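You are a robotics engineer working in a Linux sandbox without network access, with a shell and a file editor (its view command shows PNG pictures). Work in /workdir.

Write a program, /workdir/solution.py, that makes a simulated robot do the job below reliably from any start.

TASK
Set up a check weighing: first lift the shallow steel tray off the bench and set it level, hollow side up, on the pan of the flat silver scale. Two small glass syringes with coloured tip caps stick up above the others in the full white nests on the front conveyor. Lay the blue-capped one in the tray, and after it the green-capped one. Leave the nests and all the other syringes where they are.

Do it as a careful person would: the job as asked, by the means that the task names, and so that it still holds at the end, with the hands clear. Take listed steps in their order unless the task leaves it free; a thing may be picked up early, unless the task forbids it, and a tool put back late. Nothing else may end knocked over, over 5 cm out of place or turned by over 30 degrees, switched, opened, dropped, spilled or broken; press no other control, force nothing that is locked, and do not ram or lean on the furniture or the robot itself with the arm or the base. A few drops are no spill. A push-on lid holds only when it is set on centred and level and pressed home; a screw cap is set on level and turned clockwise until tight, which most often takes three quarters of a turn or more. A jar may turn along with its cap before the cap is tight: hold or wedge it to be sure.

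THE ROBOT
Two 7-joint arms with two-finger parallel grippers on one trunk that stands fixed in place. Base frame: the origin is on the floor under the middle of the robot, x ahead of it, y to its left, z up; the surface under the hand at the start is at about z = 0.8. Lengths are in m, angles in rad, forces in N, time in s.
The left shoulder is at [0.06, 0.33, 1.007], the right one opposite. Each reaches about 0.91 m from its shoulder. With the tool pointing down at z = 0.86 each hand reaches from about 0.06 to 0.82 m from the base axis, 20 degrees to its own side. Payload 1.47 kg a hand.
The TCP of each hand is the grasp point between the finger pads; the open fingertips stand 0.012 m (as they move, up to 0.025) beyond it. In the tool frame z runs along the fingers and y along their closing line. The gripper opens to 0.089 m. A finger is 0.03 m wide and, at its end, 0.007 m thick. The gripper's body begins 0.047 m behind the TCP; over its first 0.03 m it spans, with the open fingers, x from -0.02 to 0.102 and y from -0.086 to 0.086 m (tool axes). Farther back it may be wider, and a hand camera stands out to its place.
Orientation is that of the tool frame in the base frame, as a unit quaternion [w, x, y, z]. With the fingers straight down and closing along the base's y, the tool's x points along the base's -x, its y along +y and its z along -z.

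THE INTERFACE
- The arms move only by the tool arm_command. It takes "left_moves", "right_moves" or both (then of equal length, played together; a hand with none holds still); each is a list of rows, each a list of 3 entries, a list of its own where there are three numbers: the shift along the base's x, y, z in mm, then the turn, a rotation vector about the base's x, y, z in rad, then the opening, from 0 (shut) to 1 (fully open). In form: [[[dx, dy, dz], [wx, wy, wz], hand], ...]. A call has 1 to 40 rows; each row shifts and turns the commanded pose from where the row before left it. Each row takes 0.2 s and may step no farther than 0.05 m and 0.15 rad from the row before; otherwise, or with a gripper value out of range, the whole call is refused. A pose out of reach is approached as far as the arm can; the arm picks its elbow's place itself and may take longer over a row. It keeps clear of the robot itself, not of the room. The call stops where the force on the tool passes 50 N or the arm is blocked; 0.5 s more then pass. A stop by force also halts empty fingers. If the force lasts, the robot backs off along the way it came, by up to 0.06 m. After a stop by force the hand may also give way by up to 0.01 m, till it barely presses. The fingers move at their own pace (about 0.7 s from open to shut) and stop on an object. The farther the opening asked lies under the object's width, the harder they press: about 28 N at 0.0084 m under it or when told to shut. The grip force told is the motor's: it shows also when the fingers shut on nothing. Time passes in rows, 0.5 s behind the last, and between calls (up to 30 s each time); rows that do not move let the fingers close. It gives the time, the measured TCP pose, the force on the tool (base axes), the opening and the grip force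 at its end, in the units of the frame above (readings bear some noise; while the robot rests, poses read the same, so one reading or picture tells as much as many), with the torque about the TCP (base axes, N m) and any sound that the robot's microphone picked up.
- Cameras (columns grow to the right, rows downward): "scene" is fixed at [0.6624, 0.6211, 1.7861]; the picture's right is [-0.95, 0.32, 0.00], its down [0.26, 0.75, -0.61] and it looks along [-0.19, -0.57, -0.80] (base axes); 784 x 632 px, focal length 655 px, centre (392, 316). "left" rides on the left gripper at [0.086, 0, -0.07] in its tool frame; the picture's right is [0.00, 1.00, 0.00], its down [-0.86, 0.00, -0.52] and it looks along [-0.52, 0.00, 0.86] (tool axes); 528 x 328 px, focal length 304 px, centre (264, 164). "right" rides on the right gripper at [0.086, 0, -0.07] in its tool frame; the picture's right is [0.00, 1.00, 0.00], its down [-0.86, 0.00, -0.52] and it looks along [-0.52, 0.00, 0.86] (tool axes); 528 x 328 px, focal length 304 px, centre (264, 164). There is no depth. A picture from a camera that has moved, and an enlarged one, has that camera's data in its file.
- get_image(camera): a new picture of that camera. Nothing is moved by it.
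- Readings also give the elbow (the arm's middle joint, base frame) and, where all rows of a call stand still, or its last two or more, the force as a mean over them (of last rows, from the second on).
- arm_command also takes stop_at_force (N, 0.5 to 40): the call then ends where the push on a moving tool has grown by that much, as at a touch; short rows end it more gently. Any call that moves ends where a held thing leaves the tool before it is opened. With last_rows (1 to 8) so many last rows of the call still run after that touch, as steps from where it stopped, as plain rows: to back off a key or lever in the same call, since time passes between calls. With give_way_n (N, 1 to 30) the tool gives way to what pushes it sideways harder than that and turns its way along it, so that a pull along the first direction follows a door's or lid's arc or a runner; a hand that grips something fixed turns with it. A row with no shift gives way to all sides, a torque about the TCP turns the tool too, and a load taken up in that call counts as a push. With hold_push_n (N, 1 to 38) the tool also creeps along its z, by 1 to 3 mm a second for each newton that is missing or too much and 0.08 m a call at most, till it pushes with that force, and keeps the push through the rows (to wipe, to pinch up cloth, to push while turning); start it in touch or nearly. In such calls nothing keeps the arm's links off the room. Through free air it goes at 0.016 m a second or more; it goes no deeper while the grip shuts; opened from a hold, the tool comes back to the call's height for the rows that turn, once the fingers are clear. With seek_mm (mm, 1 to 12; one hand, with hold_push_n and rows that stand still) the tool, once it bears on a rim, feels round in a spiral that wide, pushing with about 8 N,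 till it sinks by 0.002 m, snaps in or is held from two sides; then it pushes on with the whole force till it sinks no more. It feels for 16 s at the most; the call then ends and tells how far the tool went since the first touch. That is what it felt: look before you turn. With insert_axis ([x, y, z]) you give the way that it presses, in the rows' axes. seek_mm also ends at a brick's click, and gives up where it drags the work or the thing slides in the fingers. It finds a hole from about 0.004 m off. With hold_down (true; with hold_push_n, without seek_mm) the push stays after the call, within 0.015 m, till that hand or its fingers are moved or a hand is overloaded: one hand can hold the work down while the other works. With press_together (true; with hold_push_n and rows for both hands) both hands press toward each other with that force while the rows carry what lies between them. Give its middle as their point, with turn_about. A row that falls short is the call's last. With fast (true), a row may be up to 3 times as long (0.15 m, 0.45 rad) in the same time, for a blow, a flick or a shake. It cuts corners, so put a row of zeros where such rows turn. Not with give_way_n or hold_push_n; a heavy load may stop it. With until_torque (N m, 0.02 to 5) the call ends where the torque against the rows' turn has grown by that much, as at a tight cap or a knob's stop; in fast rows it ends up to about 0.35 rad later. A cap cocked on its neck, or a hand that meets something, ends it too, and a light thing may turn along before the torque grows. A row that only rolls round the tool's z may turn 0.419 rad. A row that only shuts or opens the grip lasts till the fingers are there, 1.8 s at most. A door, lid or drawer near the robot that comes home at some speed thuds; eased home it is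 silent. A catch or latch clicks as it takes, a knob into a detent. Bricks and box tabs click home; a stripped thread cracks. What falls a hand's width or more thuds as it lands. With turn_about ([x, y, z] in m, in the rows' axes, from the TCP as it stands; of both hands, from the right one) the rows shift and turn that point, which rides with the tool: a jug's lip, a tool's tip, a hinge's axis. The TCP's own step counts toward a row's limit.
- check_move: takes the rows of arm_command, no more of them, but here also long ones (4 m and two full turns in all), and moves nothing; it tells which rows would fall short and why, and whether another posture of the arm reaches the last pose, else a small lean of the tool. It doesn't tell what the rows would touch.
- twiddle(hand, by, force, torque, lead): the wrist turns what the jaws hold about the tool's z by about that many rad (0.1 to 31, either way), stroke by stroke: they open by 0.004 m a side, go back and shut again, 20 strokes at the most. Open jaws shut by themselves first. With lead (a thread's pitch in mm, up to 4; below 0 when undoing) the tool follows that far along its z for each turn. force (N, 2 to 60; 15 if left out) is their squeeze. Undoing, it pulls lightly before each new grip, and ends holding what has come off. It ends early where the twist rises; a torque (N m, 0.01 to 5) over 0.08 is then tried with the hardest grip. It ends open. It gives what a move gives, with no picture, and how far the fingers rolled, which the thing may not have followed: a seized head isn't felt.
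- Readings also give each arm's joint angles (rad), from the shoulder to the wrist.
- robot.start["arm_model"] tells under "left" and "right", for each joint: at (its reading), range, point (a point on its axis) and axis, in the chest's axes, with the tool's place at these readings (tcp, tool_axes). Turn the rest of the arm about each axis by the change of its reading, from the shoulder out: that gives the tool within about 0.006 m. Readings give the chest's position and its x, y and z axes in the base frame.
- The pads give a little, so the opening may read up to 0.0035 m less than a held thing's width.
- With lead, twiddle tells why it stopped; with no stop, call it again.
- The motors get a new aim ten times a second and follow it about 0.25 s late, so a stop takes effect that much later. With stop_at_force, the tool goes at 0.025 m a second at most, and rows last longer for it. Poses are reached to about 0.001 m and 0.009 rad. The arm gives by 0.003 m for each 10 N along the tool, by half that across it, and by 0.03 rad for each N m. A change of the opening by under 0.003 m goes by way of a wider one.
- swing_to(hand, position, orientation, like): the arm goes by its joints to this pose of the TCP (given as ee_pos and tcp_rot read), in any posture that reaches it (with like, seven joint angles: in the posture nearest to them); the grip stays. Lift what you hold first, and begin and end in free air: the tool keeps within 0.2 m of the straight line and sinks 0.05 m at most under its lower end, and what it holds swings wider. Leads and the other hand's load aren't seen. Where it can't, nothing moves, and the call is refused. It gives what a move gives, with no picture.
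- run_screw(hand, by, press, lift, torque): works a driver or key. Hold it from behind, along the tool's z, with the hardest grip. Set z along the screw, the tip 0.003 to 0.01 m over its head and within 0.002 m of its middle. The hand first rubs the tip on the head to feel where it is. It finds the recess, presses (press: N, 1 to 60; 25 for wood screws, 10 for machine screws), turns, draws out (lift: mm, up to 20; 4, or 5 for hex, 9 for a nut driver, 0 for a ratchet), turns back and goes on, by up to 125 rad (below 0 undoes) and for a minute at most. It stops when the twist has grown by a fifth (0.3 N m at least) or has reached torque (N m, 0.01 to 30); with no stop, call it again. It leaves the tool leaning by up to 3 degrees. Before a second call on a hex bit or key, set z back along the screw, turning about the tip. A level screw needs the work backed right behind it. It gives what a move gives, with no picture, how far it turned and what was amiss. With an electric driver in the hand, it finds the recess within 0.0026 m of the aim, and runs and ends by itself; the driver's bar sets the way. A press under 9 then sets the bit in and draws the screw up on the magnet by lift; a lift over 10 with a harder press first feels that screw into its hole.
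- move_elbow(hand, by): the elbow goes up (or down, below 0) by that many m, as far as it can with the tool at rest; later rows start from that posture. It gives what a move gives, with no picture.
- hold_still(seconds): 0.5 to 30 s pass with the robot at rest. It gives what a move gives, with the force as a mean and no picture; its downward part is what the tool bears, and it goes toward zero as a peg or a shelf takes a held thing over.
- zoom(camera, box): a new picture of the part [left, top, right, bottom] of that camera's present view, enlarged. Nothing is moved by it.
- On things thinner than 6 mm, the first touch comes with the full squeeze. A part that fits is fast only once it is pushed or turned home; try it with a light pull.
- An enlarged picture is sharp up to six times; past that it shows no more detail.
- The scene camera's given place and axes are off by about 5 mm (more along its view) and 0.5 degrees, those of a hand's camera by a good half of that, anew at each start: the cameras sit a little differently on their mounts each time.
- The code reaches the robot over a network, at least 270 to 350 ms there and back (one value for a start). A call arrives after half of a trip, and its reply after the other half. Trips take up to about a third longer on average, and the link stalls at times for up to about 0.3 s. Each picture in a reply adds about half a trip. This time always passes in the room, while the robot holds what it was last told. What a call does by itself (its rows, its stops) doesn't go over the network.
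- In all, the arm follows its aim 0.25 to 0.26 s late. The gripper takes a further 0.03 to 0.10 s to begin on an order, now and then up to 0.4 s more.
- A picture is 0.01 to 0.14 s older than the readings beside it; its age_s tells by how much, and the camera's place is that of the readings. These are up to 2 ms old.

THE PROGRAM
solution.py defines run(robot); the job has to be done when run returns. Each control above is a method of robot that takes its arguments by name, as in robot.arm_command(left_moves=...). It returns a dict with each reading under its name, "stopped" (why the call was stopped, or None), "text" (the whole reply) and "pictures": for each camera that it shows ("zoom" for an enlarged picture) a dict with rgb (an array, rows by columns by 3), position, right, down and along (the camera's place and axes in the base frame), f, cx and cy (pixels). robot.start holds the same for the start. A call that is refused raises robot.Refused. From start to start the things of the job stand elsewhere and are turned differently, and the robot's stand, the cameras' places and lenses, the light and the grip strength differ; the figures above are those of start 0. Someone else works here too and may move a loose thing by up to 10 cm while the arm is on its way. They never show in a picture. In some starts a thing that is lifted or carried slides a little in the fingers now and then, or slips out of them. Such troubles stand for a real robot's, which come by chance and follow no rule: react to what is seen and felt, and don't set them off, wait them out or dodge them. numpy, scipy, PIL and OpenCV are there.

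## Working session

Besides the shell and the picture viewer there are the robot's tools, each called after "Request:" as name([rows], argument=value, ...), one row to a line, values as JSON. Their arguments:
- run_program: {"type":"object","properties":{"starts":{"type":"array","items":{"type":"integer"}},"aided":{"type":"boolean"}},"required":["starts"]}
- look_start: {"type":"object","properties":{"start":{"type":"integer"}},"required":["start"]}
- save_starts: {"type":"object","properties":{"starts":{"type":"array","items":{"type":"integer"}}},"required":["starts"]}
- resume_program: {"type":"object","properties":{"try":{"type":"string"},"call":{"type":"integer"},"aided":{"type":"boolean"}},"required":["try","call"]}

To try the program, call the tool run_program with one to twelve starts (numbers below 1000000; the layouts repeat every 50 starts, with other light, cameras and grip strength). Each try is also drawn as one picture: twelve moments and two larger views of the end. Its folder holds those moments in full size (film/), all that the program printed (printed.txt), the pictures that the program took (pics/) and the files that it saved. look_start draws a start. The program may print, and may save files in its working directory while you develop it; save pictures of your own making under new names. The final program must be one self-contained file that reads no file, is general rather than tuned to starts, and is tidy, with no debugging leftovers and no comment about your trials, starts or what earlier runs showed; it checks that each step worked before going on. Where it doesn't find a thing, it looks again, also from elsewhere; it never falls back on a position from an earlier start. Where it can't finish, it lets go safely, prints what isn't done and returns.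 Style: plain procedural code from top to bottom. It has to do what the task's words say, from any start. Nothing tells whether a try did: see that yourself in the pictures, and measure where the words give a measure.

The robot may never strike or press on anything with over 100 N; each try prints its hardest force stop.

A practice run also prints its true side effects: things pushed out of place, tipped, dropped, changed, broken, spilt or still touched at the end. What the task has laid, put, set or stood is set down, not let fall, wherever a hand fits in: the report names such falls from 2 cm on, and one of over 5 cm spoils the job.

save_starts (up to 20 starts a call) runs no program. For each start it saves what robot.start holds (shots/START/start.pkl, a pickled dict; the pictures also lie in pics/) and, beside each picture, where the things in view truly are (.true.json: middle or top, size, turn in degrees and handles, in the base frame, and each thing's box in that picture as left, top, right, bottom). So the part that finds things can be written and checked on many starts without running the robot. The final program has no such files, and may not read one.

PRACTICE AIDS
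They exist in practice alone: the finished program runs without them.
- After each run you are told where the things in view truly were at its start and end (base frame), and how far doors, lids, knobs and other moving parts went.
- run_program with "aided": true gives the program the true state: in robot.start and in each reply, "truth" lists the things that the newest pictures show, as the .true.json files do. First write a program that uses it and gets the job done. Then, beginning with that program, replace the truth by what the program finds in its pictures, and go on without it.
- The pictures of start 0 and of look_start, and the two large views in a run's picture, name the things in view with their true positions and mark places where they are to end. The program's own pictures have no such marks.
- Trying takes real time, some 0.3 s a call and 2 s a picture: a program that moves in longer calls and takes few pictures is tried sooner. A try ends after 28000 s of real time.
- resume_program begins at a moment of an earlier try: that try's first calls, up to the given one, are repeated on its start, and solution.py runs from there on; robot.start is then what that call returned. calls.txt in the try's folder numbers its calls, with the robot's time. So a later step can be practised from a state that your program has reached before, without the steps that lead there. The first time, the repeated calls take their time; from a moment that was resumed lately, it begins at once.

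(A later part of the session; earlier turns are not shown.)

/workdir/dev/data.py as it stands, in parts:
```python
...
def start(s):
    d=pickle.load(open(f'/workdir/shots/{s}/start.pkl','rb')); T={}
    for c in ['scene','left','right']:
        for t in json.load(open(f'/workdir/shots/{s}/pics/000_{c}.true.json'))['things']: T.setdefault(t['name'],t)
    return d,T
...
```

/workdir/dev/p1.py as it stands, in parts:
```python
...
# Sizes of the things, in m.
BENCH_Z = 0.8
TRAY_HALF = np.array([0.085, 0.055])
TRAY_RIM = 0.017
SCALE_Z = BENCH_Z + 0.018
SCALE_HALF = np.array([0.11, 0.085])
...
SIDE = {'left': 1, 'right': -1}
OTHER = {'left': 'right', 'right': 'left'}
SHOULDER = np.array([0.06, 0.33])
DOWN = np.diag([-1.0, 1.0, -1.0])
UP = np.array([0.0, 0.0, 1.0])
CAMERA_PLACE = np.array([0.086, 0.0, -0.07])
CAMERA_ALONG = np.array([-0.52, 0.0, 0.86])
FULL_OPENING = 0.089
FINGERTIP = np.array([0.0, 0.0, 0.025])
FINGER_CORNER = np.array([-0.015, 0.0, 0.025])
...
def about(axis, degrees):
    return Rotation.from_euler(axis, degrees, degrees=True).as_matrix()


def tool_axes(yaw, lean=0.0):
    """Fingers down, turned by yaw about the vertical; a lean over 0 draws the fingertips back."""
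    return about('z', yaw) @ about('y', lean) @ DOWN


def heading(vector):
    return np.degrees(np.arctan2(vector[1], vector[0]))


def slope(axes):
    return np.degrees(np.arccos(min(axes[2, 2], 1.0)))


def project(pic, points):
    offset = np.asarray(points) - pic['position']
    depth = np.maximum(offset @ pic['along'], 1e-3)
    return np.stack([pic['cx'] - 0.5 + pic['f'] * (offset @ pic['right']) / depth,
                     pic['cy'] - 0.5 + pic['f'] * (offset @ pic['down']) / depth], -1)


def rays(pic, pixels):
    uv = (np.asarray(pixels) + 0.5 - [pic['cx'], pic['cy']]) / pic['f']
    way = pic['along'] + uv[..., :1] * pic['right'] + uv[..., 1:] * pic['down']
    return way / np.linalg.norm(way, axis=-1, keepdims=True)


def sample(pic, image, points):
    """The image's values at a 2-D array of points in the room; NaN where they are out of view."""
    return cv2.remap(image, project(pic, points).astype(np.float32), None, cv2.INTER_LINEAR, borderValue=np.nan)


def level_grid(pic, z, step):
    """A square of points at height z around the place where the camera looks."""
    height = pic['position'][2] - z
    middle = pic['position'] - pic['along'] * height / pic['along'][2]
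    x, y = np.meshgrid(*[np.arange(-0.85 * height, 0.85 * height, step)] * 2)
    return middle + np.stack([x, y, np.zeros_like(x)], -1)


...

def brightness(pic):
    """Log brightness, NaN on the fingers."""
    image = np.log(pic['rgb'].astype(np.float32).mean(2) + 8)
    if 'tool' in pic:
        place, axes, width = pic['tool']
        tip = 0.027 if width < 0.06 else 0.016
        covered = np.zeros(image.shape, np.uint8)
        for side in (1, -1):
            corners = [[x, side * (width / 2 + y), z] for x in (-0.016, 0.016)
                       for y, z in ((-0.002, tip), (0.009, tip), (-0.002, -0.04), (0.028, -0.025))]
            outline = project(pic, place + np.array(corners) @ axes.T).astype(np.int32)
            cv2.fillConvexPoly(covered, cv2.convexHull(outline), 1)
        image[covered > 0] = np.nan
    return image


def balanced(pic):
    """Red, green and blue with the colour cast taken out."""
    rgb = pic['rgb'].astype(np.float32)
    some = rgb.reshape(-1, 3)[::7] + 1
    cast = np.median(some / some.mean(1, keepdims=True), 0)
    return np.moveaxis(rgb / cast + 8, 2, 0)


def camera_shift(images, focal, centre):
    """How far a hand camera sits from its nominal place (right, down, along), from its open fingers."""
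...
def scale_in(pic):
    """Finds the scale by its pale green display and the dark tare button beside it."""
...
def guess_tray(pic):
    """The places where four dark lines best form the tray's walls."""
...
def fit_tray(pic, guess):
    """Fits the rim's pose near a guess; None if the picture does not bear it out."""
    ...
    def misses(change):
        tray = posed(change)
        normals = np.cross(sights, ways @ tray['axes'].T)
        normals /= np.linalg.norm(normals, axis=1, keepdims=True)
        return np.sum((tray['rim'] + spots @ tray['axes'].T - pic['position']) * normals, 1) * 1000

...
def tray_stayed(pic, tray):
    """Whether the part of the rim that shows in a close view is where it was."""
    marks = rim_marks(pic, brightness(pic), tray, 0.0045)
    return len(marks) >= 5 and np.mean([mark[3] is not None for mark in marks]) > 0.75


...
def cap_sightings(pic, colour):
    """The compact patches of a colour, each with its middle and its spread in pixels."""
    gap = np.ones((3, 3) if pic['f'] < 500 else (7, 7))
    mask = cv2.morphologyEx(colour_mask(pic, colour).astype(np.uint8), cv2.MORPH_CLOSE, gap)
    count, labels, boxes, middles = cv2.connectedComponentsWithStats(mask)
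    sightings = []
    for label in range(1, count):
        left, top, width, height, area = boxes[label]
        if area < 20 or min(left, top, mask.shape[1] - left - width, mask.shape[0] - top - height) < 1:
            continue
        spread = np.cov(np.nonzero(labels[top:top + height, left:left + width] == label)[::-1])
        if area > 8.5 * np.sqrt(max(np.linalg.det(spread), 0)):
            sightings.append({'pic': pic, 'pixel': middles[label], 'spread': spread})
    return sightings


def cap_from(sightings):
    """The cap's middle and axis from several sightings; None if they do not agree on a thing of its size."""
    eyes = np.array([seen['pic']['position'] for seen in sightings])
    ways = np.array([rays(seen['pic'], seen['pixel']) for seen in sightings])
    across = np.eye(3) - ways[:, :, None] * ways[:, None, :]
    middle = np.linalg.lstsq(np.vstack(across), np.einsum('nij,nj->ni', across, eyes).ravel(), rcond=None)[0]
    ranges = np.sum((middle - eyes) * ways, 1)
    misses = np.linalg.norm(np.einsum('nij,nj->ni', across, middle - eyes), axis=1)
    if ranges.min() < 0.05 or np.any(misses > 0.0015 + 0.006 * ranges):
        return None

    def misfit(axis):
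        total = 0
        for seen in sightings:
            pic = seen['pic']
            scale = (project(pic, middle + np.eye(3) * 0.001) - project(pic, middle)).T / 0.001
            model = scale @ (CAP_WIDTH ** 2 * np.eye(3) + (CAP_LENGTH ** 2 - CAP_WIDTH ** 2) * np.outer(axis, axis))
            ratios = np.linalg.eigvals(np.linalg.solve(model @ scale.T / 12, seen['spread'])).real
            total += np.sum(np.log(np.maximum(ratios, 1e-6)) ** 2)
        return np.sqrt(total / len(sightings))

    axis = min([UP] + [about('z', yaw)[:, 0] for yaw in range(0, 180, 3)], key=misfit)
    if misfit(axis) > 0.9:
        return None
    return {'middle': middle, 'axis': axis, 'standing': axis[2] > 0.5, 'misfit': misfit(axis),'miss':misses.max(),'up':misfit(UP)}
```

View /tmp/a.png

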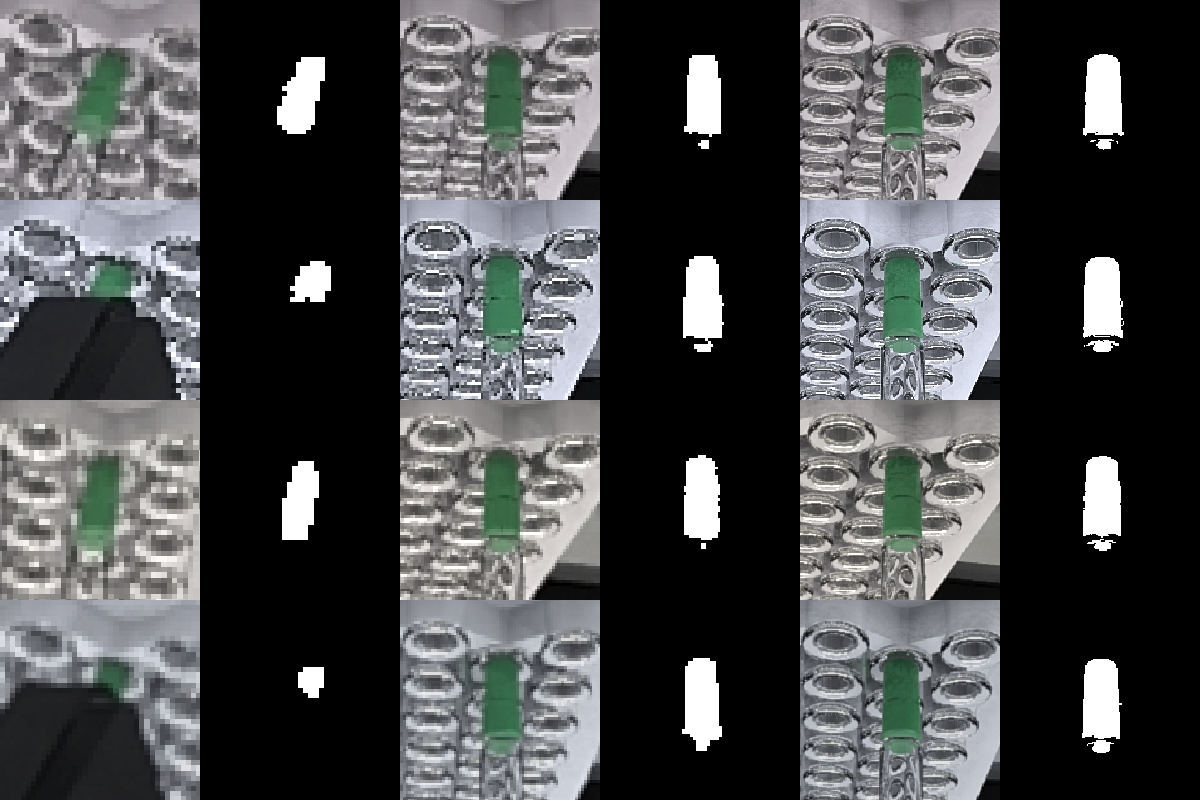

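```bash
cd /workdir; python3 - <<'E'
s=open('dev/p1.py').read()
s=s.replace(",'miss':misses.max(),'up':misfit(UP)}","}")
s=s.replace("""    count, labels, boxes, middles = cv2.connectedComponentsWithStats(mask)
    sightings = []
    for label in range(1, count):
        left, top, width, height, area = boxes[label]
        if area < 20 or min(left, top, mask.shape[1] - left - width, mask.shape[0] - top - height) < 1:
            continue
        spread = np.cov(np.nonzero(labels[top:top + height, left:left + width] == label)[::-1])
        if area > 8.5 * np.sqrt(max(np.linalg.det(spread), 0)):
            sightings.append({'pic': pic, 'pixel': middles[label], 'spread': spread})
    return sightings
""","""    count, labels, boxes, middles = cv2.connectedComponentsWithStats(mask)
    cut_off = np.pad(fingers_in(pic)[1:-1, 1:-1], 1, constant_values=True)
    sightings = []
    for label in set(np.nonzero(boxes[:, 4] >= 20)[0]) - set(labels[cut_off]) - {0}:
        spread = np.cov(np.nonzero(labels == label)[::-1])
        if boxes[label, 4] > 8.5 * np.sqrt(max(np.linalg.det(spread), 0)):
            sightings.append({'pic': pic, 'pixel': middles[label], 'spread': spread})
    return sightings
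""").replace("count, labels, boxes","_, labels, boxes").replace("""    gap = np.ones((3, 3) if pic['f'] < 500 else (7, 7))
""","").replace("cv2.MORPH_CLOSE, gap)","cv2.MORPH_CLOSE, np.ones((3, 3)))")
a=s.index('def brightness(pic)'); b=s.index('def balanced')
s=s[:a]+'''def fingers_in(pic):
    """Mask of the pixels that the hand's own fingers may cover."""
    place, axes, width = pic['tool']
    tip = 0.026 if width < 0.06 else 0.014
    covered = np.zeros(pic['rgb'].shape[:2], np.uint8)
    for side in (1, -1):
        corners = [[x, side * (width / 2 + y), z] for x in (-0.016, 0.016)
                   for y, z in ((-0.002, tip), (0.009, tip), (-0.002, -0.04), (0.028, -0.025))]
        outline = project(pic, place + np.array(corners) @ axes.T).astype(np.int32)
        cv2.fillConvexPoly(covered, cv2.convexHull(outline), 1)
    return covered > 0


def brightness(pic):
    """Log brightness, NaN on the fingers."""
    return np.where(fingers_in(pic), np.float32('nan'), np.log(pic['rgb'].astype(np.float32).mean(2) + 8))


'''+s[b:]
open('dev/p1.py','w').write(s)
E
cat > dev/p2.py <<'E'


# ---------------------------------------------------------------- moving and looking

ARMS = {}


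def note(reply):
    for hand, arm in ARMS.items():
        w, x, y, z = reply[hand + '_tcp_rot']
        arm.update(place=np.array(reply[hand + '_ee_pos']), axes=Rotation.from_quat([x, y, z, w]).as_matrix(),
                   width=reply[hand + '_grip_width'])


def azimuth(hand, spot):
    return heading(spot[:2] - SHOULDER * [1, SIDE[hand]])


def yaw_along(hand, spot, way):
    """The yaw that lays the fingers' flats along a direction, within the wrist's range."""
    side = SIDE[hand]
    least = side * azimuth(hand, spot) + 20
    return side * (least + (side * heading(way) - least) % 180)


def move(robot, hand, place, axes=None, opening=None, step=0.04, turn=0.12, touch=None):
    """Goes straight to a pose (with touch: till it feels that force); tells whether it got there."""
    arm, side = ARMS[hand], SIDE[hand]
    axes = arm['aim'][1] if axes is None else axes
    before, after = ((side * (heading(each[:, 1]) - 90) + 90) % 360 for each in (arm['aim'][1], axes))
    if abs(after - before) > 150:
        move(robot, hand, arm['aim'][0], about('z', side * (after - before) / 2) @ arm['aim'][1])
    arm.update(opening=arm['opening'] if opening is None else opening, parked=False)
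    shift, spin = place - arm['aim'][0], Rotation.from_matrix(axes @ arm['aim'][1].T).as_rotvec()
    count = int(max(np.linalg.norm(shift) / step, np.linalg.norm(spin) / turn)) + 1
    rows = [[(shift * 1000 / count).tolist(), (spin / count).tolist(), arm['opening']]] * count
    options = {'stop_at_force': touch} if touch else {}
    for first in range(0, count, 40):
        reply = robot.arm_command(**{hand + '_moves': rows[first:first + 40]}, **options)
        if reply['stopped']:
            break
    note(reply)
    arrived = (not reply['stopped'] and np.linalg.norm(arm['place'] - place) < 0.004
               and Rotation.from_matrix(axes @ arm['axes'].T).magnitude() < 0.03)
    arm['aim'] = (place, axes) if arrived else (arm['place'], arm['axes'])
    return arrived


def move_by(robot, hand, shift, **options):
    return move(robot, hand, ARMS[hand]['aim'][0] + shift, **options)


def holds(hand):
    return ARMS[hand]['opening'] == 0 and ARMS[hand]['width'] > 0.0012


def set_down(robot, hand, depth):
    """Lowers what the hand holds till it bears, lets go and rises; tells whether it was held till then."""
    move_by(robot, hand, -depth * UP, step=0.003, touch=2.8)
    held = holds(hand)
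    if held:
        move_by(robot, hand, 0.0005 * UP, opening=0.25)
    move_by(robot, hand, 0.08 * UP, step=0.015)
    return held


def park(robot, hand):
    arm = ARMS[hand]
    if not arm['parked']:
        if arm['place'][2] < 1.03:
            move_by(robot, hand, (1.04 - arm['place'][2]) * UP)
        move(robot, hand, np.array([0.4, 0.43 * SIDE[hand], 1.12]), tool_axes(25 * SIDE[hand]), 0 if holds(hand) else 1)
        arm['parked'] = True


def unpark(robot, hand):
    """Swings a parked hand out with its elbow high, the posture that reaches best."""
    arm = ARMS[hand]
    place, axes = np.array([0.55, 0.22 * SIDE[hand], 1.12]), tool_axes(10 * SIDE[hand], -10)
    x, y, z, w = Rotation.from_matrix(axes).as_quat().tolist()
    try:
        note(robot.swing_to(hand=hand, position=place.tolist(), orientation=[w, x, y, z],
                            like=[0.3, 0.0, 0.0, 1.7, 0.0, 1.1, -2.7]))
        arm.update(aim=(arm['place'], arm['axes']), parked=False)
    except robot.Refused:
        move(robot, hand, place, axes)


def look(robot, hand):
    """A picture from a hand's camera, with the camera's place corrected."""
    arm = ARMS[hand]
    pic = dict(robot.get_image(camera=hand)['pictures'][hand], tool=(arm['place'], arm['axes'], arm['width']))
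    if arm['width'] > FULL_OPENING - 0.002 and len(arm['open_views']) < 6:
        arm['open_views'].append(pic['rgb'])
        shift = camera_shift(arm['open_views'], pic['f'], (pic['cx'], pic['cy']))
        if shift is not None:
            arm['camera_shift'] = shift
    pic['position'] = pic['position'] + arm['camera_shift'] @ [pic['right'], pic['down'], pic['along']]
    return pic


def view(robot, hand, target, distance):
    """A picture of a place: from straight above on the bench, from the front on the conveyor."""
    park(robot, OTHER[hand])
    if ARMS[hand]['parked']:
        unpark(robot, hand)
    turned, lean = (45, 31) if target[2] < CONVEYOR_Z else (20, -22)
    axes = tool_axes(azimuth(hand, target) + turned * SIDE[hand], lean)
    move(robot, hand, target - axes @ (distance * CAMERA_ALONG + CAMERA_PLACE), axes, 0 if holds(hand) else 1)
    return look(robot, hand)


def stereo_view(robot, hand, target, distance):
    """Two pictures of a place from side by side."""
    first = view(robot, hand, target, distance)
    move_by(robot, hand, 0.07 * SIDE[hand] * first['right'])
    return first, look(robot, hand)


def on_bench(x, y):
    return np.array([x, y, SCALE_Z])


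def hand_for(spot):
    return 'left' if spot[1] > 0 else 'right'


# ---------------------------------------------------------------- the tray onto the scale

def find_scale(robot, hand):
    for x, y in ((0.34, -0.15), (0.27, -0.08), (0.4, -0.25), (0.34, 0.15), (0.5, 0.0)):
        scale = scale_in(view(robot, hand, on_bench(x, y), 0.33))
        if scale:
            return scale
    return None


def find_tray(robot, hand, near):
    """The tray's pose once it lies still, and a picture of it from above."""
    places = [] if near is None else [(on_bench(*near[:2]), 0.3)]
    places += [(on_bench(x, y), 0.42) for x, y in ((0.39, 0.17), (0.48, 0.0), (0.33, -0.15), (0.45, 0.33), (0.3, 0.2))]
    for target, distance in places:
        pic = view(robot, hand, target, distance)
        for _ in range(5):
            guess = guess_tray(pic)
            if guess['score'] < 0.1:
                break
            if distance > 0.35 or np.linalg.norm((guess['rim'] - target)[:2]) > 0.03:
                target, distance = on_bench(*guess['rim'][:2]), 0.3
                pic = view(robot, hand, target, distance)
                continue
            tray = fit_tray(pic, guess)
            if tray is None:
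                break
            pic = look(robot, hand)
            again = fit_tray(pic, tray)
            if again and np.linalg.norm((again['rim'] - tray['rim'])[:2]) < 0.002:
                return again, pic
    return None, pic


def on_pan(tray, scale):
    offset = tray['rim'] - scale['pan'] - TRAY_RIM * UP
    return (np.linalg.norm(offset[:2]) < 0.012 and abs(offset[2]) < 0.008 and slope(tray['axes']) < 3.5
            and abs(tray['axes'][:, 0] @ scale['axes'][:, 0]) < 0.2)


def obstacles(pic, scale, tray):
    """Points of the coloured things, the tare button and, beside a tray on the bench, the scale."""
    grid = level_grid(pic, BENCH_Z + 0.03, 0.004)
    colours = balanced(pic)
    vivid = sample(pic, (1 - colours.min(0) / colours.max(0)).astype(np.float32), grid) > 0.35
    points = [grid[cv2.erode(vivid.astype(np.uint8), np.ones((2, 2))) > 0], [scale['button']]]
    if tray['rim'][2] < SCALE_Z + TRAY_RIM - 0.005:
        x, y = np.meshgrid(*(np.linspace(-half, half, 25) for half in SCALE_HALF))
        points.append(scale['middle'] + np.stack([x, y, 0 * x], -1).reshape(-1, 3) @ scale['axes'].T)
    return np.vstack(points)


def grip_tray(robot, hand, tray, in_the_way):
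    """Pinches the long wall that has more room beside it; adds a place that proves blocked to in_the_way."""
    def room(outward):
        outer_finger = tray['rim'] + (TRAY_HALF[1] + 0.02) * outward
        clearance = np.linalg.norm((np.vstack(in_the_way) - outer_finger)[:, :2], axis=1).min()
        return min(clearance, 0.05) + 0.004 * (SIDE[hand] * outward[1] - outward[0])

    lengthwise, crosswise, upward = (tray['axes'] if slope(tray['axes']) > 3.5
                                     else about('z', heading(tray['axes'][:, 0]))).T
    outward = max((crosswise, -crosswise), key=room)
    wall = tray['rim'] + (TRAY_HALF[1] - 0.002) * outward
    way = np.sign(lengthwise @ about('z', yaw_along(hand, wall, lengthwise))[:, 0])
    axes = np.column_stack([way * lengthwise, way * crosswise, upward]) @ DOWN
    place = wall + 0.0135 * upward

    arrived = move(robot, hand, place + 0.11 * upward, axes, 0.4)
    for height in (0.03, 0.0):
        if not arrived or not tray_stayed(look(robot, hand), tray):
            break
        arrived = move(robot, hand, place + height * upward, axes, step=0.005, touch=3)
    else:
        if not arrived and (ARMS[hand]['place'] - place) @ upward < 0.004:
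            arrived = move_by(robot, hand, 0.002 * upward)
        if arrived and tray_stayed(look(robot, hand), tray):
            move_by(robot, hand, 0 * UP, opening=0)
            if holds(hand) and ARMS[hand]['width'] < 0.007:
                return True
            move_by(robot, hand, 0 * UP, opening=0.3)
    if not arrived:
        in_the_way.append(wall + 0.02 * outward)
    move_by(robot, hand, max(0.96 - ARMS[hand]['place'][2], 0) * UP, step=0.02)
    return False


def carry_tray(robot, hand, tray, scale):
    """Carries the tray low to the pan; gives where it was last and whether it was set down there."""
    arm = ARMS[hand]
    place, axes = arm['aim']
    middle = axes.T @ (tray['rim'] - place)
    level = tool_axes(heading(axes[:, 1]) - 90)
    above = scale['pan'] + (TRAY_RIM + 0.025) * UP
    lifted = np.append(tray['rim'][:2], above[2])
    in_line = np.array([above[0], lifted[1], above[2]])
    placed = tool_axes(heading(scale['axes'][:, 0]) + 90 * SIDE[hand])
    for spot, axes, step in ((lifted, axes, 0.01), (in_line, level, 0.02), (above, placed, 0.02)):
        arrived = move(robot, hand, spot - axes @ middle, axes, step=step, turn=0.08)
        if not arrived or not holds(hand):
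            break
    last = arm['place'] + arm['axes'] @ middle
    return last, set_down(robot, hand, 0.055 if holds(hand) else 0)


def set_tray(robot, hand, scale, near):
    """Brings the tray onto the pan and keeps scale up to date; gives the tray's pose there, or None."""
    blocked, slipped = [], False
    for _ in range(12):
        tray, pic = find_tray(robot, hand, near)
        if tray is None:
            return None
        near = tray['rim']
        if np.linalg.norm(near - scale['pan']) < 0.05:
            scale.update(scale_in(pic) or find_scale(robot, hand) or {})
        if on_pan(tray, scale) and not slipped:
            return tray
        in_the_way = [obstacles(pic, scale, tray)] + blocked
        if grip_tray(robot, hand, tray, in_the_way):
            near, done = carry_tray(robot, hand, tray, scale)
            slipped = not done
        blocked = in_the_way[1:]
    return None


# ---------------------------------------------------------------- the syringes into the tray

def cap_in(pictures, colour):
    first, second = (cap_sightings(pic, colour) for pic in pictures)
    caps = [cap_from([one, other]) for one in first for other in second]
    caps = [cap for cap in caps if cap and BENCH_Z - 0.015 < cap['middle'][2] < 0.96 and cap['middle'][0] < 0.93]
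    return min(caps, key=lambda cap: cap['misfit'], default=None)


def find_cap(robot, colour, hand, near):
    """Looks near a place, then along the conveyor, then over the bench; gives the cap and the hand that saw it."""
    places = []
    if near is not None:
        places += [(hand, np.array([near[0] + 0.08, near[1], 0.92]), 0.36)] if near[0] > 0.62 else []
        places += [(hand, on_bench(min(near[0], 0.58), near[1]), 0.3)]
    for x, y, z, distance in ((0.84, 0.2, 0.92, 0.43), (0.54, 0.18, SCALE_Z, 0.36), (0.34, 0.18, SCALE_Z, 0.36),
                              (0.84, 0.05, 0.92, 0.36), (0.84, 0.36, 0.92, 0.36), (0.45, 0.02, SCALE_Z, 0.3)):
        places += [(each, np.array([x, y * SIDE[each], z]), distance) for each in (hand, OTHER[hand])]
    for hand, target, distance in places:
        cap = cap_in(stereo_view(robot, hand, target, distance), colour)
        if cap:
            return cap, hand
    return None, hand


def in_tray(cap, tray):
    spot = (cap['middle'] - tray['rim']) @ tray['axes']
    return not cap['standing'] and np.all(np.abs(spot[:2]) < TRAY_HALF - 0.005) and -0.022 < spot[2] < -0.003


def sighting_of(pic, colour, middle):
    """The sighting of the cap close to where it is expected, if there is one."""
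    def miss(seen):
        return np.linalg.norm(np.cross(middle - pic['position'], rays(pic, seen['pixel'])))

    seen = min(cap_sightings(pic, colour), key=miss, default=None)
    return seen if seen and miss(seen) < 0.012 else None


def grip_syringe(robot, hand, colour, cap):
    """Takes a standing syringe by its barrel from the front, a lying one by its cap from above."""
    middle = cap['middle']
    if cap['standing']:
        yaw = azimuth(hand, middle) + 25 * SIDE[hand]
        axes, opening = tool_axes(yaw, -35), 0.4
        offset = about('z', yaw) @ [0.011, 0, 0.027] - axes @ FINGER_CORNER
        way_in = np.array([[-0.06, 0.05, 0.06], [-0.06, -0.05, 0.06], [-0.035, 0, 0.01]])
    else:
        yaw = yaw_along(hand, middle, cap['axis'])
        axes, opening = tool_axes(yaw), 0.25
        offset = 0.021 * UP
        way_in = np.array([[0, 0.04, 0.12], [0, -0.04, 0.12], [0, 0, 0.03]])
    way_in = way_in @ about('z', yaw).T
    way_out = (way_in[0] + way_in[1]) / 2

    sightings = []
    for stand_off in way_in:
        feel = {'step': 0.005, 'touch': 3} if len(sightings) == 2 and not cap['standing'] else {'step': 0.025}
        arrived = move(robot, hand, middle + offset + stand_off, axes, opening, **feel)
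        sightings.append(sighting_of(look(robot, hand), colour, middle))
        if not arrived or sightings[-1] is None:
            break
        if len(sightings) > 1:
            closer = cap_from(sightings)
            if closer is None or closer['standing'] != cap['standing']:
                break
            middle = closer['middle']
    else:
        if cap['standing']:
            arrived = move(robot, hand, middle + offset, axes, step=0.015)
        else:
            move(robot, hand, middle + offset - 0.005 * UP, axes, step=0.003, touch=2)
            move_by(robot, hand, 0.001 * UP)
            arrived = ARMS[hand]['place'][2] < (middle + offset)[2] + 0.004
        if arrived:
            move_by(robot, hand, 0 * UP, opening=0.18)
            move_by(robot, hand, 0 * UP, opening=0)
            if 0.006 < ARMS[hand]['width'] < 0.013:
                return True
            move_by(robot, hand, 0 * UP, opening=opening)
    if len(sightings) == 3:
        move(robot, hand, middle + offset + way_out, step=0.02)
    return False


def free_lane(tray, laid, hand):
    """The line along the tray, on one side of its middle, that keeps farthest from the syringes in it."""
    def room(lane):
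        gaps = [np.linalg.norm((cap['middle'] + along * cap['axis'] - lane)[:2])
                for cap in laid for along in np.linspace(-0.055, 0.055, 12)]
        return min(gaps, default=SIDE[hand] * lane[0])

    floor = tray['rim'] - (TRAY_RIM - 0.001) * UP
    return max((floor + 0.019 * sign * tray['axes'][:, 1] for sign in (1, -1)), key=room)


def lay_syringe(robot, hand, stood, tray, scale, laid):
    """Carries the held syringe to the tray and lays it along it; keeps tray up to date."""
    arm, side = ARMS[hand], SIDE[hand]
    height = max(arm['place'][2] + 0.02, 0.94)
    move_by(robot, hand, (height - arm['place'][2]) * UP, step=0.01)
    for _ in range(3):
        lengthwise = tray['axes'][:, 0] * np.sign(side * tray['axes'][1, 0])
        axes = tool_axes(heading(lengthwise), 47 if stood else 0)
        lane = free_lane(tray, laid, hand)
        place = lane + 0.035 * lengthwise - axes @ FINGER_CORNER if stood else lane - axes @ FINGERTIP
        toward = (arm['place'] - place)[:2]
        via = np.append(place[:2] + toward * min(0.14 / np.linalg.norm(toward), 0.5), height)
        if holds(hand):
            move(robot, hand, via, tool_axes(45 * side), step=0.025)
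        if holds(hand):
            move(robot, hand, place + 0.04 * UP, axes, step=0.025)
        if not holds(hand):
            move_by(robot, hand, 0.04 * UP)
            return
        if tray_stayed(look(robot, hand), tray):
            break
        tray.update(set_tray(robot, OTHER[hand], scale, tray['rim']) or {})
        park(robot, OTHER[hand])
    if arm['parked']:
        move(robot, hand, place + 0.04 * UP, axes, step=0.025)
    set_down(robot, hand, 0.07)


def put_syringe(robot, colour, hand, near, tray, scale, laid):
    """Brings one syringe into the tray; gives its cap's pose there, or None."""
    for _ in range(8):
        cap, hand = find_cap(robot, colour, hand, near)
        if cap is None or in_tray(cap, tray):
            return cap
        near = cap['middle']
        if grip_syringe(robot, hand, colour, cap):
            lay_syringe(robot, hand, cap['standing'], tray, scale, laid)
            near = ARMS[hand]['place']
    return None


# ---------------------------------------------------------------- the job

def do_job(robot):
    """Gives what is not done, or None."""
    scale = find_scale(robot, 'left')
    if scale is None:
        return 'the scale was not found, so the tray and both syringes are where they were'
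    near = None
    for _ in range(2):
        tray = set_tray(robot, 'left', scale, near)
        if tray is None:
            return 'the tray is not on the pan, and the syringes are not laid in it'
        laid = []
        for colour, hand, rest in (('blue', 'right', ', and so is the green-capped one'), ('green', 'left', '')):
            cap = put_syringe(robot, colour, hand, near, tray, scale, laid)
            if cap is None:
                return f'the {colour}-capped syringe is missing from the tray{rest}'
            laid.append(cap)
        near = tray['rim']
        pictures = stereo_view(robot, 'left', on_bench(*near[:2]), 0.3)
        tray = fit_tray(pictures[0], tray)
        caps = [cap_in(pictures, colour) for colour in ('blue', 'green')]
        if tray and on_pan(tray, scale) and all(cap and in_tray(cap, tray) for cap in caps):
            return None
    return 'the last look did not show the tray on the pan with both syringes in it'


def run(robot):
    for hand in SIDE:
        ARMS[hand] = {'opening': 1, 'parked': False, 'camera_shift': np.zeros(3),
                      'open_views': [robot.start['pictures'][hand]['rgb']]}
    note(robot.start)
    for arm in ARMS.values():
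        arm['aim'] = (arm['place'], arm['axes'])
    try:
        undone = do_job(robot)
    except robot.Refused as refusal:
        undone = f'the job was broken off, as a call was refused ({refusal})'
    for hand, arm in ARMS.items():
        if holds(hand):
            set_down(robot, hand, arm['place'][2] - BENCH_Z)
        park(robot, hand)
    print(f'Not done: {undone}.' if undone else 'Done: the tray is on the pan with both syringes in it.')
E
sed -i 's/^BENCH_Z = 0.8$/BENCH_Z = 0.8\nCONVEYOR_Z = 0.9/' dev/p1.py
cat dev/p1.py dev/p2.py > dev/main.py; cat dev/main.py dev/spy.py > solution.py; python3 -c "import solution"; python3 dev/t1.py | sed 's/np.float64//g' | head -3
```

```text
_start0 (array([0.4, 0.6]), (0.5)) ([-1.5, 0.7, 0.7], (-0.5), (0.5), 0, 36, 36) 0.10 1.60 score 0.62, on scale view 0.09
_start1 (array([-0.7,  1. ]), (1.1)) ([-1.2, 0.7, -0.8], (0.2), (0.1), 0, 36, 36) 0.10 1.44 score 0.70, on scale view 0.17
_start2 (array([-3.2,  0.5]), (0.5)) ([1.5, -1.6, -0.2], (0.1), (0.2), 0, 36, 36) 0.08 1.27 score 0.56, on scale view 0.49
```

Request:
run_program(starts=[0], aided=true)

```text
start 0: the program ran to its end; ended at 146 s after 84 calls; force stops 0; side effects: none; picture: runs/008_start0/film.png
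truly, at the start (base frame, m): steel tray middle [0.349, 0.256, 0.809], turned -126.0 degrees; check scale pan top [0.378, -0.15, 0.818], turned -90.0 degrees; blue capped syringe middle [0.741, -0.209, 0.948], turned -90.0 degrees; green capped syringe middle [0.741, 0.134, 0.948], turned -90.0 degrees; front left syringe nest middle [0.826, 0.075, 0.906], turned -90.0 degrees; front right syringe nest middle [0.826, -0.235, 0.906], turned -90.0 degrees; grey capped syringe middle [0.575, 0.195, 0.837], turned -90.0 degrees; check scale middle [0.36, -0.15, 0.809], turned -90.0 degrees; red pot lid middle [0.565, -0.23, 0.879], turned -90.0 degrees; blue sample rack middle [0.575, 0.22, 0.817], turned -90.0 degrees; check scale tare button middle [0.274, -0.205, 0.819], slid to -0.0 (shut 0.0, open 0.002); reject pot middle [0.565, -0.23, 0.841], turned -90.0 degrees; green pot lid middle [0.575, -0.33, 0.879], turned -90.0 degrees
truly, at the end (base frame, m): steel tray middle [0.376, -0.15, 0.827], turned -90.0 degrees; check scale pan top [0.378, -0.15, 0.818], turned -90.0 degrees; blue capped syringe middle [0.362, -0.178, 0.828], turned 180.0 degrees; green capped syringe middle [0.399, -0.12, 0.828], turned -2.0 degrees; front left syringe nest middle [0.826, 0.075, 0.906], turned -90.0 degrees; front right syringe nest middle [0.826, -0.235, 0.906], turned -90.0 degrees; green pot lid middle [0.575, -0.33, 0.879], turned -90.0 degrees; red emergency stop button middle [0.407, -0.695, 0.907], slid to 0.0 (shut 0.0, open 0.007); quality sample pot middle [0.575, -0.33, 0.841], turned -90.0 degrees; red pot lid middle [0.565, -0.23, 0.879], turned -90.0 degrees; row lifter switch middle [0.312, -0.695, 0.888], turned to 45.0 degrees (shut -45.0, open 45.0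); reject pot middle [0.565, -0.23, 0.841], turned -90.0 degrees; check scale tare button middle [0.274, -0.205, 0.819], slid to -0.0 (shut 0.0, open 0.002); grey capped syringe middle [0.575, 0.195, 0.837], turned -90.0 degrees; blue sample rack middle [0.575, 0.22, 0.817], turned -90.0 degrees; check scale middle [0.36, -0.15, 0.809], turned -90.0 degrees
truly, parts that move: check scale tare button slides from 0 (shut) to 2 (open) mm: -0 at the start, -0 to -0 on the way, -0 at the end; red emergency stop button slides from 0 (shut) to 7 (open) mm: 0 at the start, 0 to 0 on the way, 0 at the end; row lifter switch turns from -45 (shut) to 45 (open) degrees: 45 at the start, 45 to 45 on the way, 45 at the end
Done: the tray is on the pan with both syringes in it.
```

```bash
cd /workdir; cut -c1-230 runs/008_start0/log.txt | sed 's/ | blue.*//; s/get_image/img/'
```

```text
  #1 2.6s arm_c r park:371<view:403 [0.3994, -0.4311, 1.1206] F [0.0, -0.1, 0.8] w 0.0891 0.0 q [0.5, -0.5, -0.6, 2.0, -0.3, 1.6, -2.7] el 1.28
  #2 5.6s arm_c l view:408<find_scale:431 [0.3725, -0.1325, 1.0504] F [0.6, 0.0, 0.2] w 0.0889 0.0 q [0.9, 1.0, -0.4, 0.4, 0.7, 2.3, -2.5] el 1.14 left hand out of reach, approached as far as the arm can: row 9 (row 9: the arm is 
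  #3 img left view:409<find_scale:431 steel [0.349, 0.256, 0.809] -126.0 0
  #4 9.3s arm_c l view:408<find_tray:442 [0.4248, 0.1829, 1.1372] F [-0.3, 1.1, -0.1] w 0.0889 0.2 q [0.7, 0.2, -0.6, 1.4, 0.4, 2.1, -2.6] el 1.29
  #5 img left view:409<find_tray:442 steel [0.349, 0.256, 0.809] -126.0 0
  #6 13.1s arm_c l view:408<find_tray:449 [0.3815, 0.2741, 1.0163] F [0.3, 0.3, 0.2] w 0.0889 0.1 q [0.8, -0.2, -0.8, 2.0, 0.2, 1.7, -2.6] el 1.30
  #7 img left view:409<find_tray:449 steel [0.349, 0.256, 0.809] -126.0 0
  #8 img left find_tray:454<set_tray:535 steel [0.349, 0.256, 0.809] -126.0 0
  #9 17.5s arm_c l grip_tray:494<set_tray:544 [0.3051, 0.2881, 0.9415] F [-0.3, 0.0, -0.4] w 0.0351 0.0 q [0.5, -0.8, -0.3, 2.8, -0.2, 1.2, -1.8] el 1.24
  #10 img left grip_tray:496<set_tray:544 steel [0.349, 0.256, 0.809] -126.0 0
  #11 22.4s arm_c l grip_tray:498<set_tray:544 [0.3056, 0.2882, 0.8627] F [-0.2, -0.3, 0.4] w 0.0351 0.1 q [0.5, -0.7, -0.4, 2.9, -0.3, 0.9, -1.8] el 1.26
  #12 img left grip_tray:496<set_tray:544 steel [0.349, 0.256, 0.809] -126.0 0
  #13 25.3s arm_c l grip_tray:498<set_tray:544 [0.3052, 0.2882, 0.8326] F [-0.4, 0.2, -0.6] w 0.0351 0.1 q [0.5, -0.6, -0.4, 3.0, -0.3, 0.8, -1.8] el 1.27
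  #14 img left grip_tray:502<set_tray:544 steel [0.349, 0.256, 0.809] -126.0 0
  #15 27.6s arm_c l move_by:349<grip_tray:503 [0.3052, 0.2882, 0.8328] F [-0.3, 0.3, 1.1] w 0.0029 25.2 q [0.5, -0.6, -0.4, 3.0, -0.3, 0.8, -1.8] el 1.27
  #16 29.5s arm_c l carry_tray:524<set_tray:545 [0.3056, 0.2882, 0.8751] F [0.0, 0.5, -2.1] w 0.0029 25.3 q [0.5, -0.7, -0.4, 2.9, -0.3, 1.0, -1.8] el 1.26
  #17 30.8s arm_c l carry_tray:524<set_tray:545 [0.3341, 0.2878, 0.8748] F [-0.6, -0.7, -1.9] w 0.0029 25.3 q [0.5, -0.6, -0.4, 2.8, -0.3, 0.9, -1.8] el 1.28
  #18 36.1s arm_c l carry_tray:524<set_tray:545 [0.3228, -0.1497, 0.8753] F [0.9, 0.7, -0.9] w 0.0032 25.4 q [0.9, 0.4, 0.2, 1.9, -0.1, 0.9, -0.5] el 1.27
  #19 38.8s arm_c l move_by:349<set_down:358 [0.323, -0.1501, 0.8558] F [-0.5, -0.4, -0.6] w 0.0027 25.6 q [0.9, 0.4, 0.1, 1.9, -0.1, 0.9, -0.4] el 1.26 stopped in row 9 (left hand): the force on the tool changed by as much as was
  #20 40.2s arm_c l move_by:349<set_down:361 [0.3229, -0.1502, 0.8557] F [-0.5, -0.5, 0.2] w 0.022 0.1 q [0.9, 0.4, 0.1, 1.9, -0.1, 0.9, -0.4] el 1.26
  #21 42.4s arm_c l move_by:349<set_down:362 [0.3227, -0.1499, 0.9365] F [0.3, 0.7, -0.3] w 0.022 0.1 q [0.9, 0.3, 0.2, 1.8, -0.1, 1.1, -0.5] el 1.28
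  #22 46.3s arm_c l view:408<find_tray:442 [0.4009, -0.1553, 1.0037] F [-0.4, -0.2, 0.3] w 0.0888 0.0 q [0.7, 1.0, 0.4, 0.5, 0.0, 2.0, -2.1] el 1.12 left hand out of reach, approached as far as the arm can: row 15 (row 15: the arm
  #23 img left view:409<find_tray:442 steel [0.377, -0.15, 0.827] -90.0 0
  #24 img left find_tray:454<set_tray:535 steel [0.377, -0.15, 0.827] -90.0 0
  #25 49.5s arm_c l move_by:349<park:370 [0.4013, -0.1541, 1.0079] F [0.2, 0.8, 0.2] w 0.0888 0.0 q [0.7, 1.0, 0.4, 0.4, 0.0, 2.1, -2.1] el 1.11 left hand out of reach, approached as far as the arm can: row 1 (row 1: the arm is st
  #26 53.8s arm_c l park:371<view:403 [0.3982, 0.4301, 1.1216] F [0.5, -1.0, 0.4] w 0.0888 0.0 q [-0.1, -0.4, -0.1, 2.0, -0.0, 1.6, -2.9] el 1.30
  #27 55.6s swing r view:405<stereo_view:414 [0.5501, -0.2189, 1.12] F [-0.6, 0.5, 0.4] w 0.0891 0.0 q [0.5, -0.0, -0.2, 1.7, -0.1, 1.3, -2.7] el 1.30
  #28 57.2s arm_c r view:408<stereo_view:414 [0.6039, -0.157, 1.1465] F [0.9, -0.9, 0.5] w 0.0891 0.1 q [0.6, 0.1, -0.2, 1.6, -0.2, 1.2, -2.5] el 1.30
  #29 img right view:409<stereo_view:414 steel [0.377, -0.15, 0.827] -90.0 0
  #30 59.2s arm_c r move_by:349<stereo_view:415 [0.5908, -0.2259, 1.1473] F [0.6, -0.3, -0.5] w 0.0891 0.1 q [0.5, -0.1, -0.2, 1.7, -0.2, 1.1, -2.7] el 1.30
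  #31 img right stereo_view:416<find_cap:570 steel [0.377, -0.15, 0.827] -90.0 0
  #32 62.7s arm_c r grip_syringe:609<put_syringe:682 [0.6806, -0.1432, 1.0246] F [0.1, 0.7, -0.7] w 0.0358 0.1 q [0.5, 0.3, -0.2, 1.8, -0.5, 0.7, -2.2] el 1.28
  #33 img right grip_syringe:610<put_syringe:682 steel [0.377, -0.15, 0.827] -90.0 0
  #34 65.2s arm_c r grip_syringe:609<put_syringe:682 [0.6552, -0.2402, 1.0252] F [-0.2, 0.1, 0.2] w 0.0358 0.0 q [0.4, 0.1, -0.2, 2.0, -0.5, 0.6, -2.3] el 1.30
  #35 img right grip_syringe:610<put_syringe:682 steel [0.377, -0.15, 0.827] -90.0 0
  #36 67.4s arm_c r grip_syringe:609<put_syringe:682 [0.6919, -0.1968, 0.9752] F [-0.6, 0.6, -0.4] w 0.0358 0.1 q [0.5, 0.3, -0.2, 1.9, -0.5, 0.5, -2.2] el 1.27
  #37 img right grip_syringe:610<put_syringe:682 steel [0.377, -0.15, 0.827] -90.0 0
  #38 69.6s arm_c r grip_syringe:620<put_syringe:682 [0.7261, -0.2065, 0.965] F [-0.1, 0.2, 0.8] w 0.0358 0.1 q [0.4, 0.4, -0.2, 1.8, -0.4, 0.5, -2.3] el 1.26
  #39 70.9s arm_c r move_by:349<grip_syringe:626 [0.7261, -0.2065, 0.9651] F [-0.6, 0.0, -0.3] w 0.0158 0.0 q [0.4, 0.4, -0.2, 1.8, -0.4, 0.5, -2.3] el 1.26
  #40 72.2s arm_c r move_by:349<grip_syringe:627 [0.7261, -0.2065, 0.9651] F [0.2, 0.0, 0.2] w 0.0105 28.3 q [0.4, 0.4, -0.2, 1.8, -0.4, 0.5, -2.3] el 1.26
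  #41 73.8s arm_c r move_by:349<lay_syringe:651 [0.7262, -0.2059, 0.9849] F [0.4, -0.3, -0.3] w 0.0105 28.4 q [0.4, 0.4, -0.2, 1.7, -0.4, 0.5, -2.3] el 1.26
  #42 76.8s arm_c r lay_syringe:660<put_syringe:683 [0.4966, -0.1974, 0.9857] F [0.0, -0.4, 0.4] w 0.0105 27.8 q [0.4, -0.1, -0.1, 2.0, -0.0, 1.2, -2.1] el 1.30
  #43 79.6s arm_c r lay_syringe:662<put_syringe:683 [0.3569, -0.1925, 0.8873] F [-0.3, 0.6, -0.8] w 0.0105 27.6 q [0.4, -0.4, -0.4, 2.8, 0.9, 0.9, -2.2] el 1.30
  #44 img right lay_syringe:666<put_syringe:683 steel [0.377, -0.15, 0.827] -90.0 0
  #45 84.2s arm_c r move_by:349<set_down:358 [0.3572, -0.1931, 0.8502] F [-0.4, 0.8, -0.1] w 0.0105 28.0 q [0.4, -0.2, -0.4, 2.8, 1.0, 0.9, -2.4] el 1.30 stopped in row 15 (right hand): the force on the tool changed by as much as 
  #46 85.5s arm_c r move_by:349<set_down:361 [0.3572, -0.1931, 0.8503] F [-0.6, -0.8, 0.3] w 0.0224 0.1 q [0.4, -0.2, -0.4, 2.8, 1.0, 0.9, -2.4] el 1.30
  #47 87.5s arm_c r move_by:349<set_down:362 [0.3572, -0.193, 0.9301] F [0.4, 0.5, 0.6] w 0.0224 0.0 q [0.3, -0.5, -0.4, 2.7, 0.8, 1.0, -2.1] el 1.29
  #48 90.7s arm_c r view:408<stereo_view:414 [0.3909, -0.2059, 1.0155] F [-0.9, -0.1, -0.5] w 0.0888 0.0 q [0.5, -0.0, -0.3, 1.9, 0.2, 1.7, -2.6] el 1.30
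  #49 img right view:409<stereo_view:414 steel [0.376, -0.15, 0.827] -90.0 0
  #50 92.9s arm_c r move_by:349<stereo_view:415 [0.3669, -0.271, 1.0145] F [-0.1, 0.2, -0.9] w 0.0888 0.0 q [0.5, -0.2, -0.4, 2.1, 0.2, 1.7, -2.7] el 1.30
  #51 img right stereo_view:416<find_cap:570 steel [0.376, -0.15, 0.827] -90.0 0
  #52 94.8s arm_c r move_by:349<park:370 [0.3669, -0.2711, 1.0413] F [0.0, -0.2, -0.2] w 0.0888 0.0 q [0.5, -0.2, -0.4, 2.0, 0.2, 1.8, -2.7] el 1.30
  #53 96.7s arm_c r park:371<view:403 [0.3994, -0.4296, 1.1208] F [-0.1, 0.1, -0.1] w 0.0888 0.2 q [0.3, -0.5, -0.4, 2.0, -0.2, 1.6, -2.8] el 1.29
  #54 98.6s swing l view:405<stereo_view:414 [0.55, 0.2195, 1.1203] F [-0.4, 0.7, -0.1] w 0.0888 0.1 q [0.4, -0.0, -0.1, 1.7, -0.1, 1.3, -2.7] el 1.30
  #55 100.1s arm_c l view:408<stereo_view:414 [0.6041, 0.1564, 1.1459] F [-0.1, 0.4, -0.5] w 0.0888 0.0 q [0.5, 0.1, -0.1, 1.6, -0.2, 1.2, -2.5] el 1.29
  #56 img left view:409<stereo_view:414 steel [0.376, -0.15, 0.827] -90.0 0
  #57 102.2s arm_c l move_by:349<stereo_view:415 [0.5922, 0.2243, 1.1467] F [0.4, -0.8, -0.1] w 0.0888 0.0 q [0.4, -0.1, -0.1, 1.7, -0.2, 1.1, -2.7] el 1.30
  #58 img left stereo_view:416<find_cap:570 steel [0.376, -0.15, 0.827] -90.0 0
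  #59 105.0s arm_c l grip_syringe:609<put_syringe:682 [0.6575, 0.1714, 1.0229] F [0.7, -0.4, 0.8] w 0.0354 0.1 q [0.4, 0.1, -0.1, 1.9, -0.5, 0.6, -2.3] el 1.29
  #60 img left grip_syringe:610<put_syringe:682 steel [0.376, -0.15, 0.827] -90.0 0
  #61 107.6s arm_c l grip_syringe:609<put_syringe:682 [0.6721, 0.0747, 1.0242] F [0.1, 0.0, -0.5] w 0.0354 0.1 q [0.6, 0.3, -0.1, 1.7, -0.5, 0.7, -2.2] el 1.27
  #62 img left grip_syringe:610<put_syringe:682 steel [0.376, -0.15, 0.827] -90.0 0
  #63 109.7s arm_c l grip_syringe:609<put_syringe:682 [0.6896, 0.1274, 0.9748] F [-0.4, -0.3, 0.5] w 0.0354 0.1 q [0.5, 0.3, -0.2, 1.8, -0.5, 0.5, -2.3] el 1.27
  #64 img left grip_syringe:610<put_syringe:682 steel [0.376, -0.15, 0.827] -90.0 0
  #65 111.9s arm_c l grip_syringe:620<put_syringe:682 [0.7249, 0.1329, 0.9646] F [0.5, -0.4, -1.5] w 0.0354 0.1 q [0.5, 0.4, -0.1, 1.7, -0.4, 0.5, -2.3] el 1.25
  #66 113.2s arm_c l move_by:349<grip_syringe:626 [0.7251, 0.1324, 0.9647] F [0.6, 0.4, -0.6] w 0.0156 0.0 q [0.5, 0.4, -0.1, 1.7, -0.4, 0.5, -2.3] el 1.25
  #67 114.6s arm_c l move_by:349<grip_syringe:627 [0.7251, 0.1324, 0.9646] F [-0.1, 0.6, -0.1] w 0.0106 27.7 q [0.5, 0.4, -0.1, 1.7, -0.4, 0.5, -2.3] el 1.25
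  #68 116.0s arm_c l move_by:349<lay_syringe:651 [0.7246, 0.1322, 0.9848] F [0.6, 0.2, -0.6] w 0.0106 28.5 q [0.5, 0.4, -0.1, 1.7, -0.4, 0.6, -2.3] el 1.25
  #69 119.1s arm_c l lay_syringe:660<put_syringe:683 [0.5077, -0.0234, 0.9852] F [0.9, 0.5, -0.7] w 0.0102 28.0 q [0.6, 0.3, 0.0, 1.6, -0.0, 1.2, -1.7] el 1.27
  #70 122.1s arm_c l lay_syringe:662<put_syringe:683 [0.3944, -0.1051, 0.8892] F [-0.6, 0.4, 0.6] w 0.0102 27.7 q [0.6, 0.2, 0.3, 2.3, 1.4, 0.5, -2.0] el 1.29
  #71 img left lay_syringe:666<put_syringe:683 steel [0.376, -0.15, 0.827] -90.0 0
  #72 126.8s arm_c l move_by:349<set_down:358 [0.3949, -0.1058, 0.8502] F [0.1, -0.1, 0.3] w 0.0102 27.7 q [0.6, 0.3, 0.2, 2.2, 1.6, 0.5, -2.2] el 1.27 stopped in row 16 (left hand): the force on the tool changed by as much as was
  #73 128.2s arm_c l move_by:349<set_down:361 [0.395, -0.1051, 0.8503] F [-0.7, 0.0, 0.1] w 0.0225 0.0 q [0.6, 0.3, 0.2, 2.2, 1.6, 0.5, -2.2] el 1.27
  #74 130.4s arm_c l move_by:349<set_down:362 [0.3949, -0.1053, 0.9293] F [-0.7, 0.4, 1.1] w 0.0225 0.1 q [0.6, 0.1, 0.2, 2.3, 1.3, 0.5, -1.9] el 1.29
  #75 134.3s arm_c l view:408<stereo_view:414 [0.4296, -0.1102, 1.0116] F [-1.3, 0.0, 0.0] w 0.0886 0.0 q [0.7, 1.0, 0.2, 0.4, 0.2, 2.1, -2.3] el 1.12 left hand out of reach, approached as far as the arm can: row 15 (row 15: the a
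  #76 img left view:409<stereo_view:414 steel [0.376, -0.15, 0.827] -90.0 0
  #77 136.6s arm_c l move_by:349<stereo_view:415 [0.4353, -0.0396, 1.0112] F [0.5, -0.3, -0.3] w 0.0886 0.0 q [0.5, 0.6, 0.2, 1.1, 0.2, 1.9, -2.5] el 1.21
  #78 img left stereo_view:416<find_cap:570 steel [0.376, -0.15, 0.827] -90.0 0
  #79 138.8s arm_c l view:408<stereo_view:414 [0.4214, -0.109, 1.0122] F [-1.2, -0.2, 0.1] w 0.0886 0.1 q [0.7, 1.0, 0.3, 0.4, 0.1, 2.2, -2.4] el 1.12 left hand out of reach, approached as far as the arm can: row 2 (row 2: the arm
  #80 img left view:409<stereo_view:414 steel [0.376, -0.15, 0.827] -90.0 0
  #81 141.0s arm_c l move_by:349<stereo_view:415 [0.4329, -0.0391, 1.0127] F [-0.6, 1.2, -1.2] w 0.0886 0.0 q [0.4, 0.7, 0.4, 1.0, 0.1, 1.9, -2.5] el 1.21
  #82 img left stereo_view:416<do_job:707 steel [0.376, -0.15, 0.827] -90.0 0
  #83 142.9s arm_c l move_by:349<park:370 [0.4324, -0.039, 1.04] F [0.2, -1.1, -1.4] w 0.0886 0.0 q [0.4, 0.7, 0.4, 0.9, 0.1, 2.0, -2.4] el 1.20
  #84 146.3s arm_c l park:371 [0.3995, 0.4332, 1.1208] F [-0.5, 0.2, -0.2] w 0.0886 0.1 q [-0.2, -0.4, -0.1, 2.0, -0.0, 1.6, -3.0] el 1.30
Done: the tray is on the pan with both syringes in it.
```

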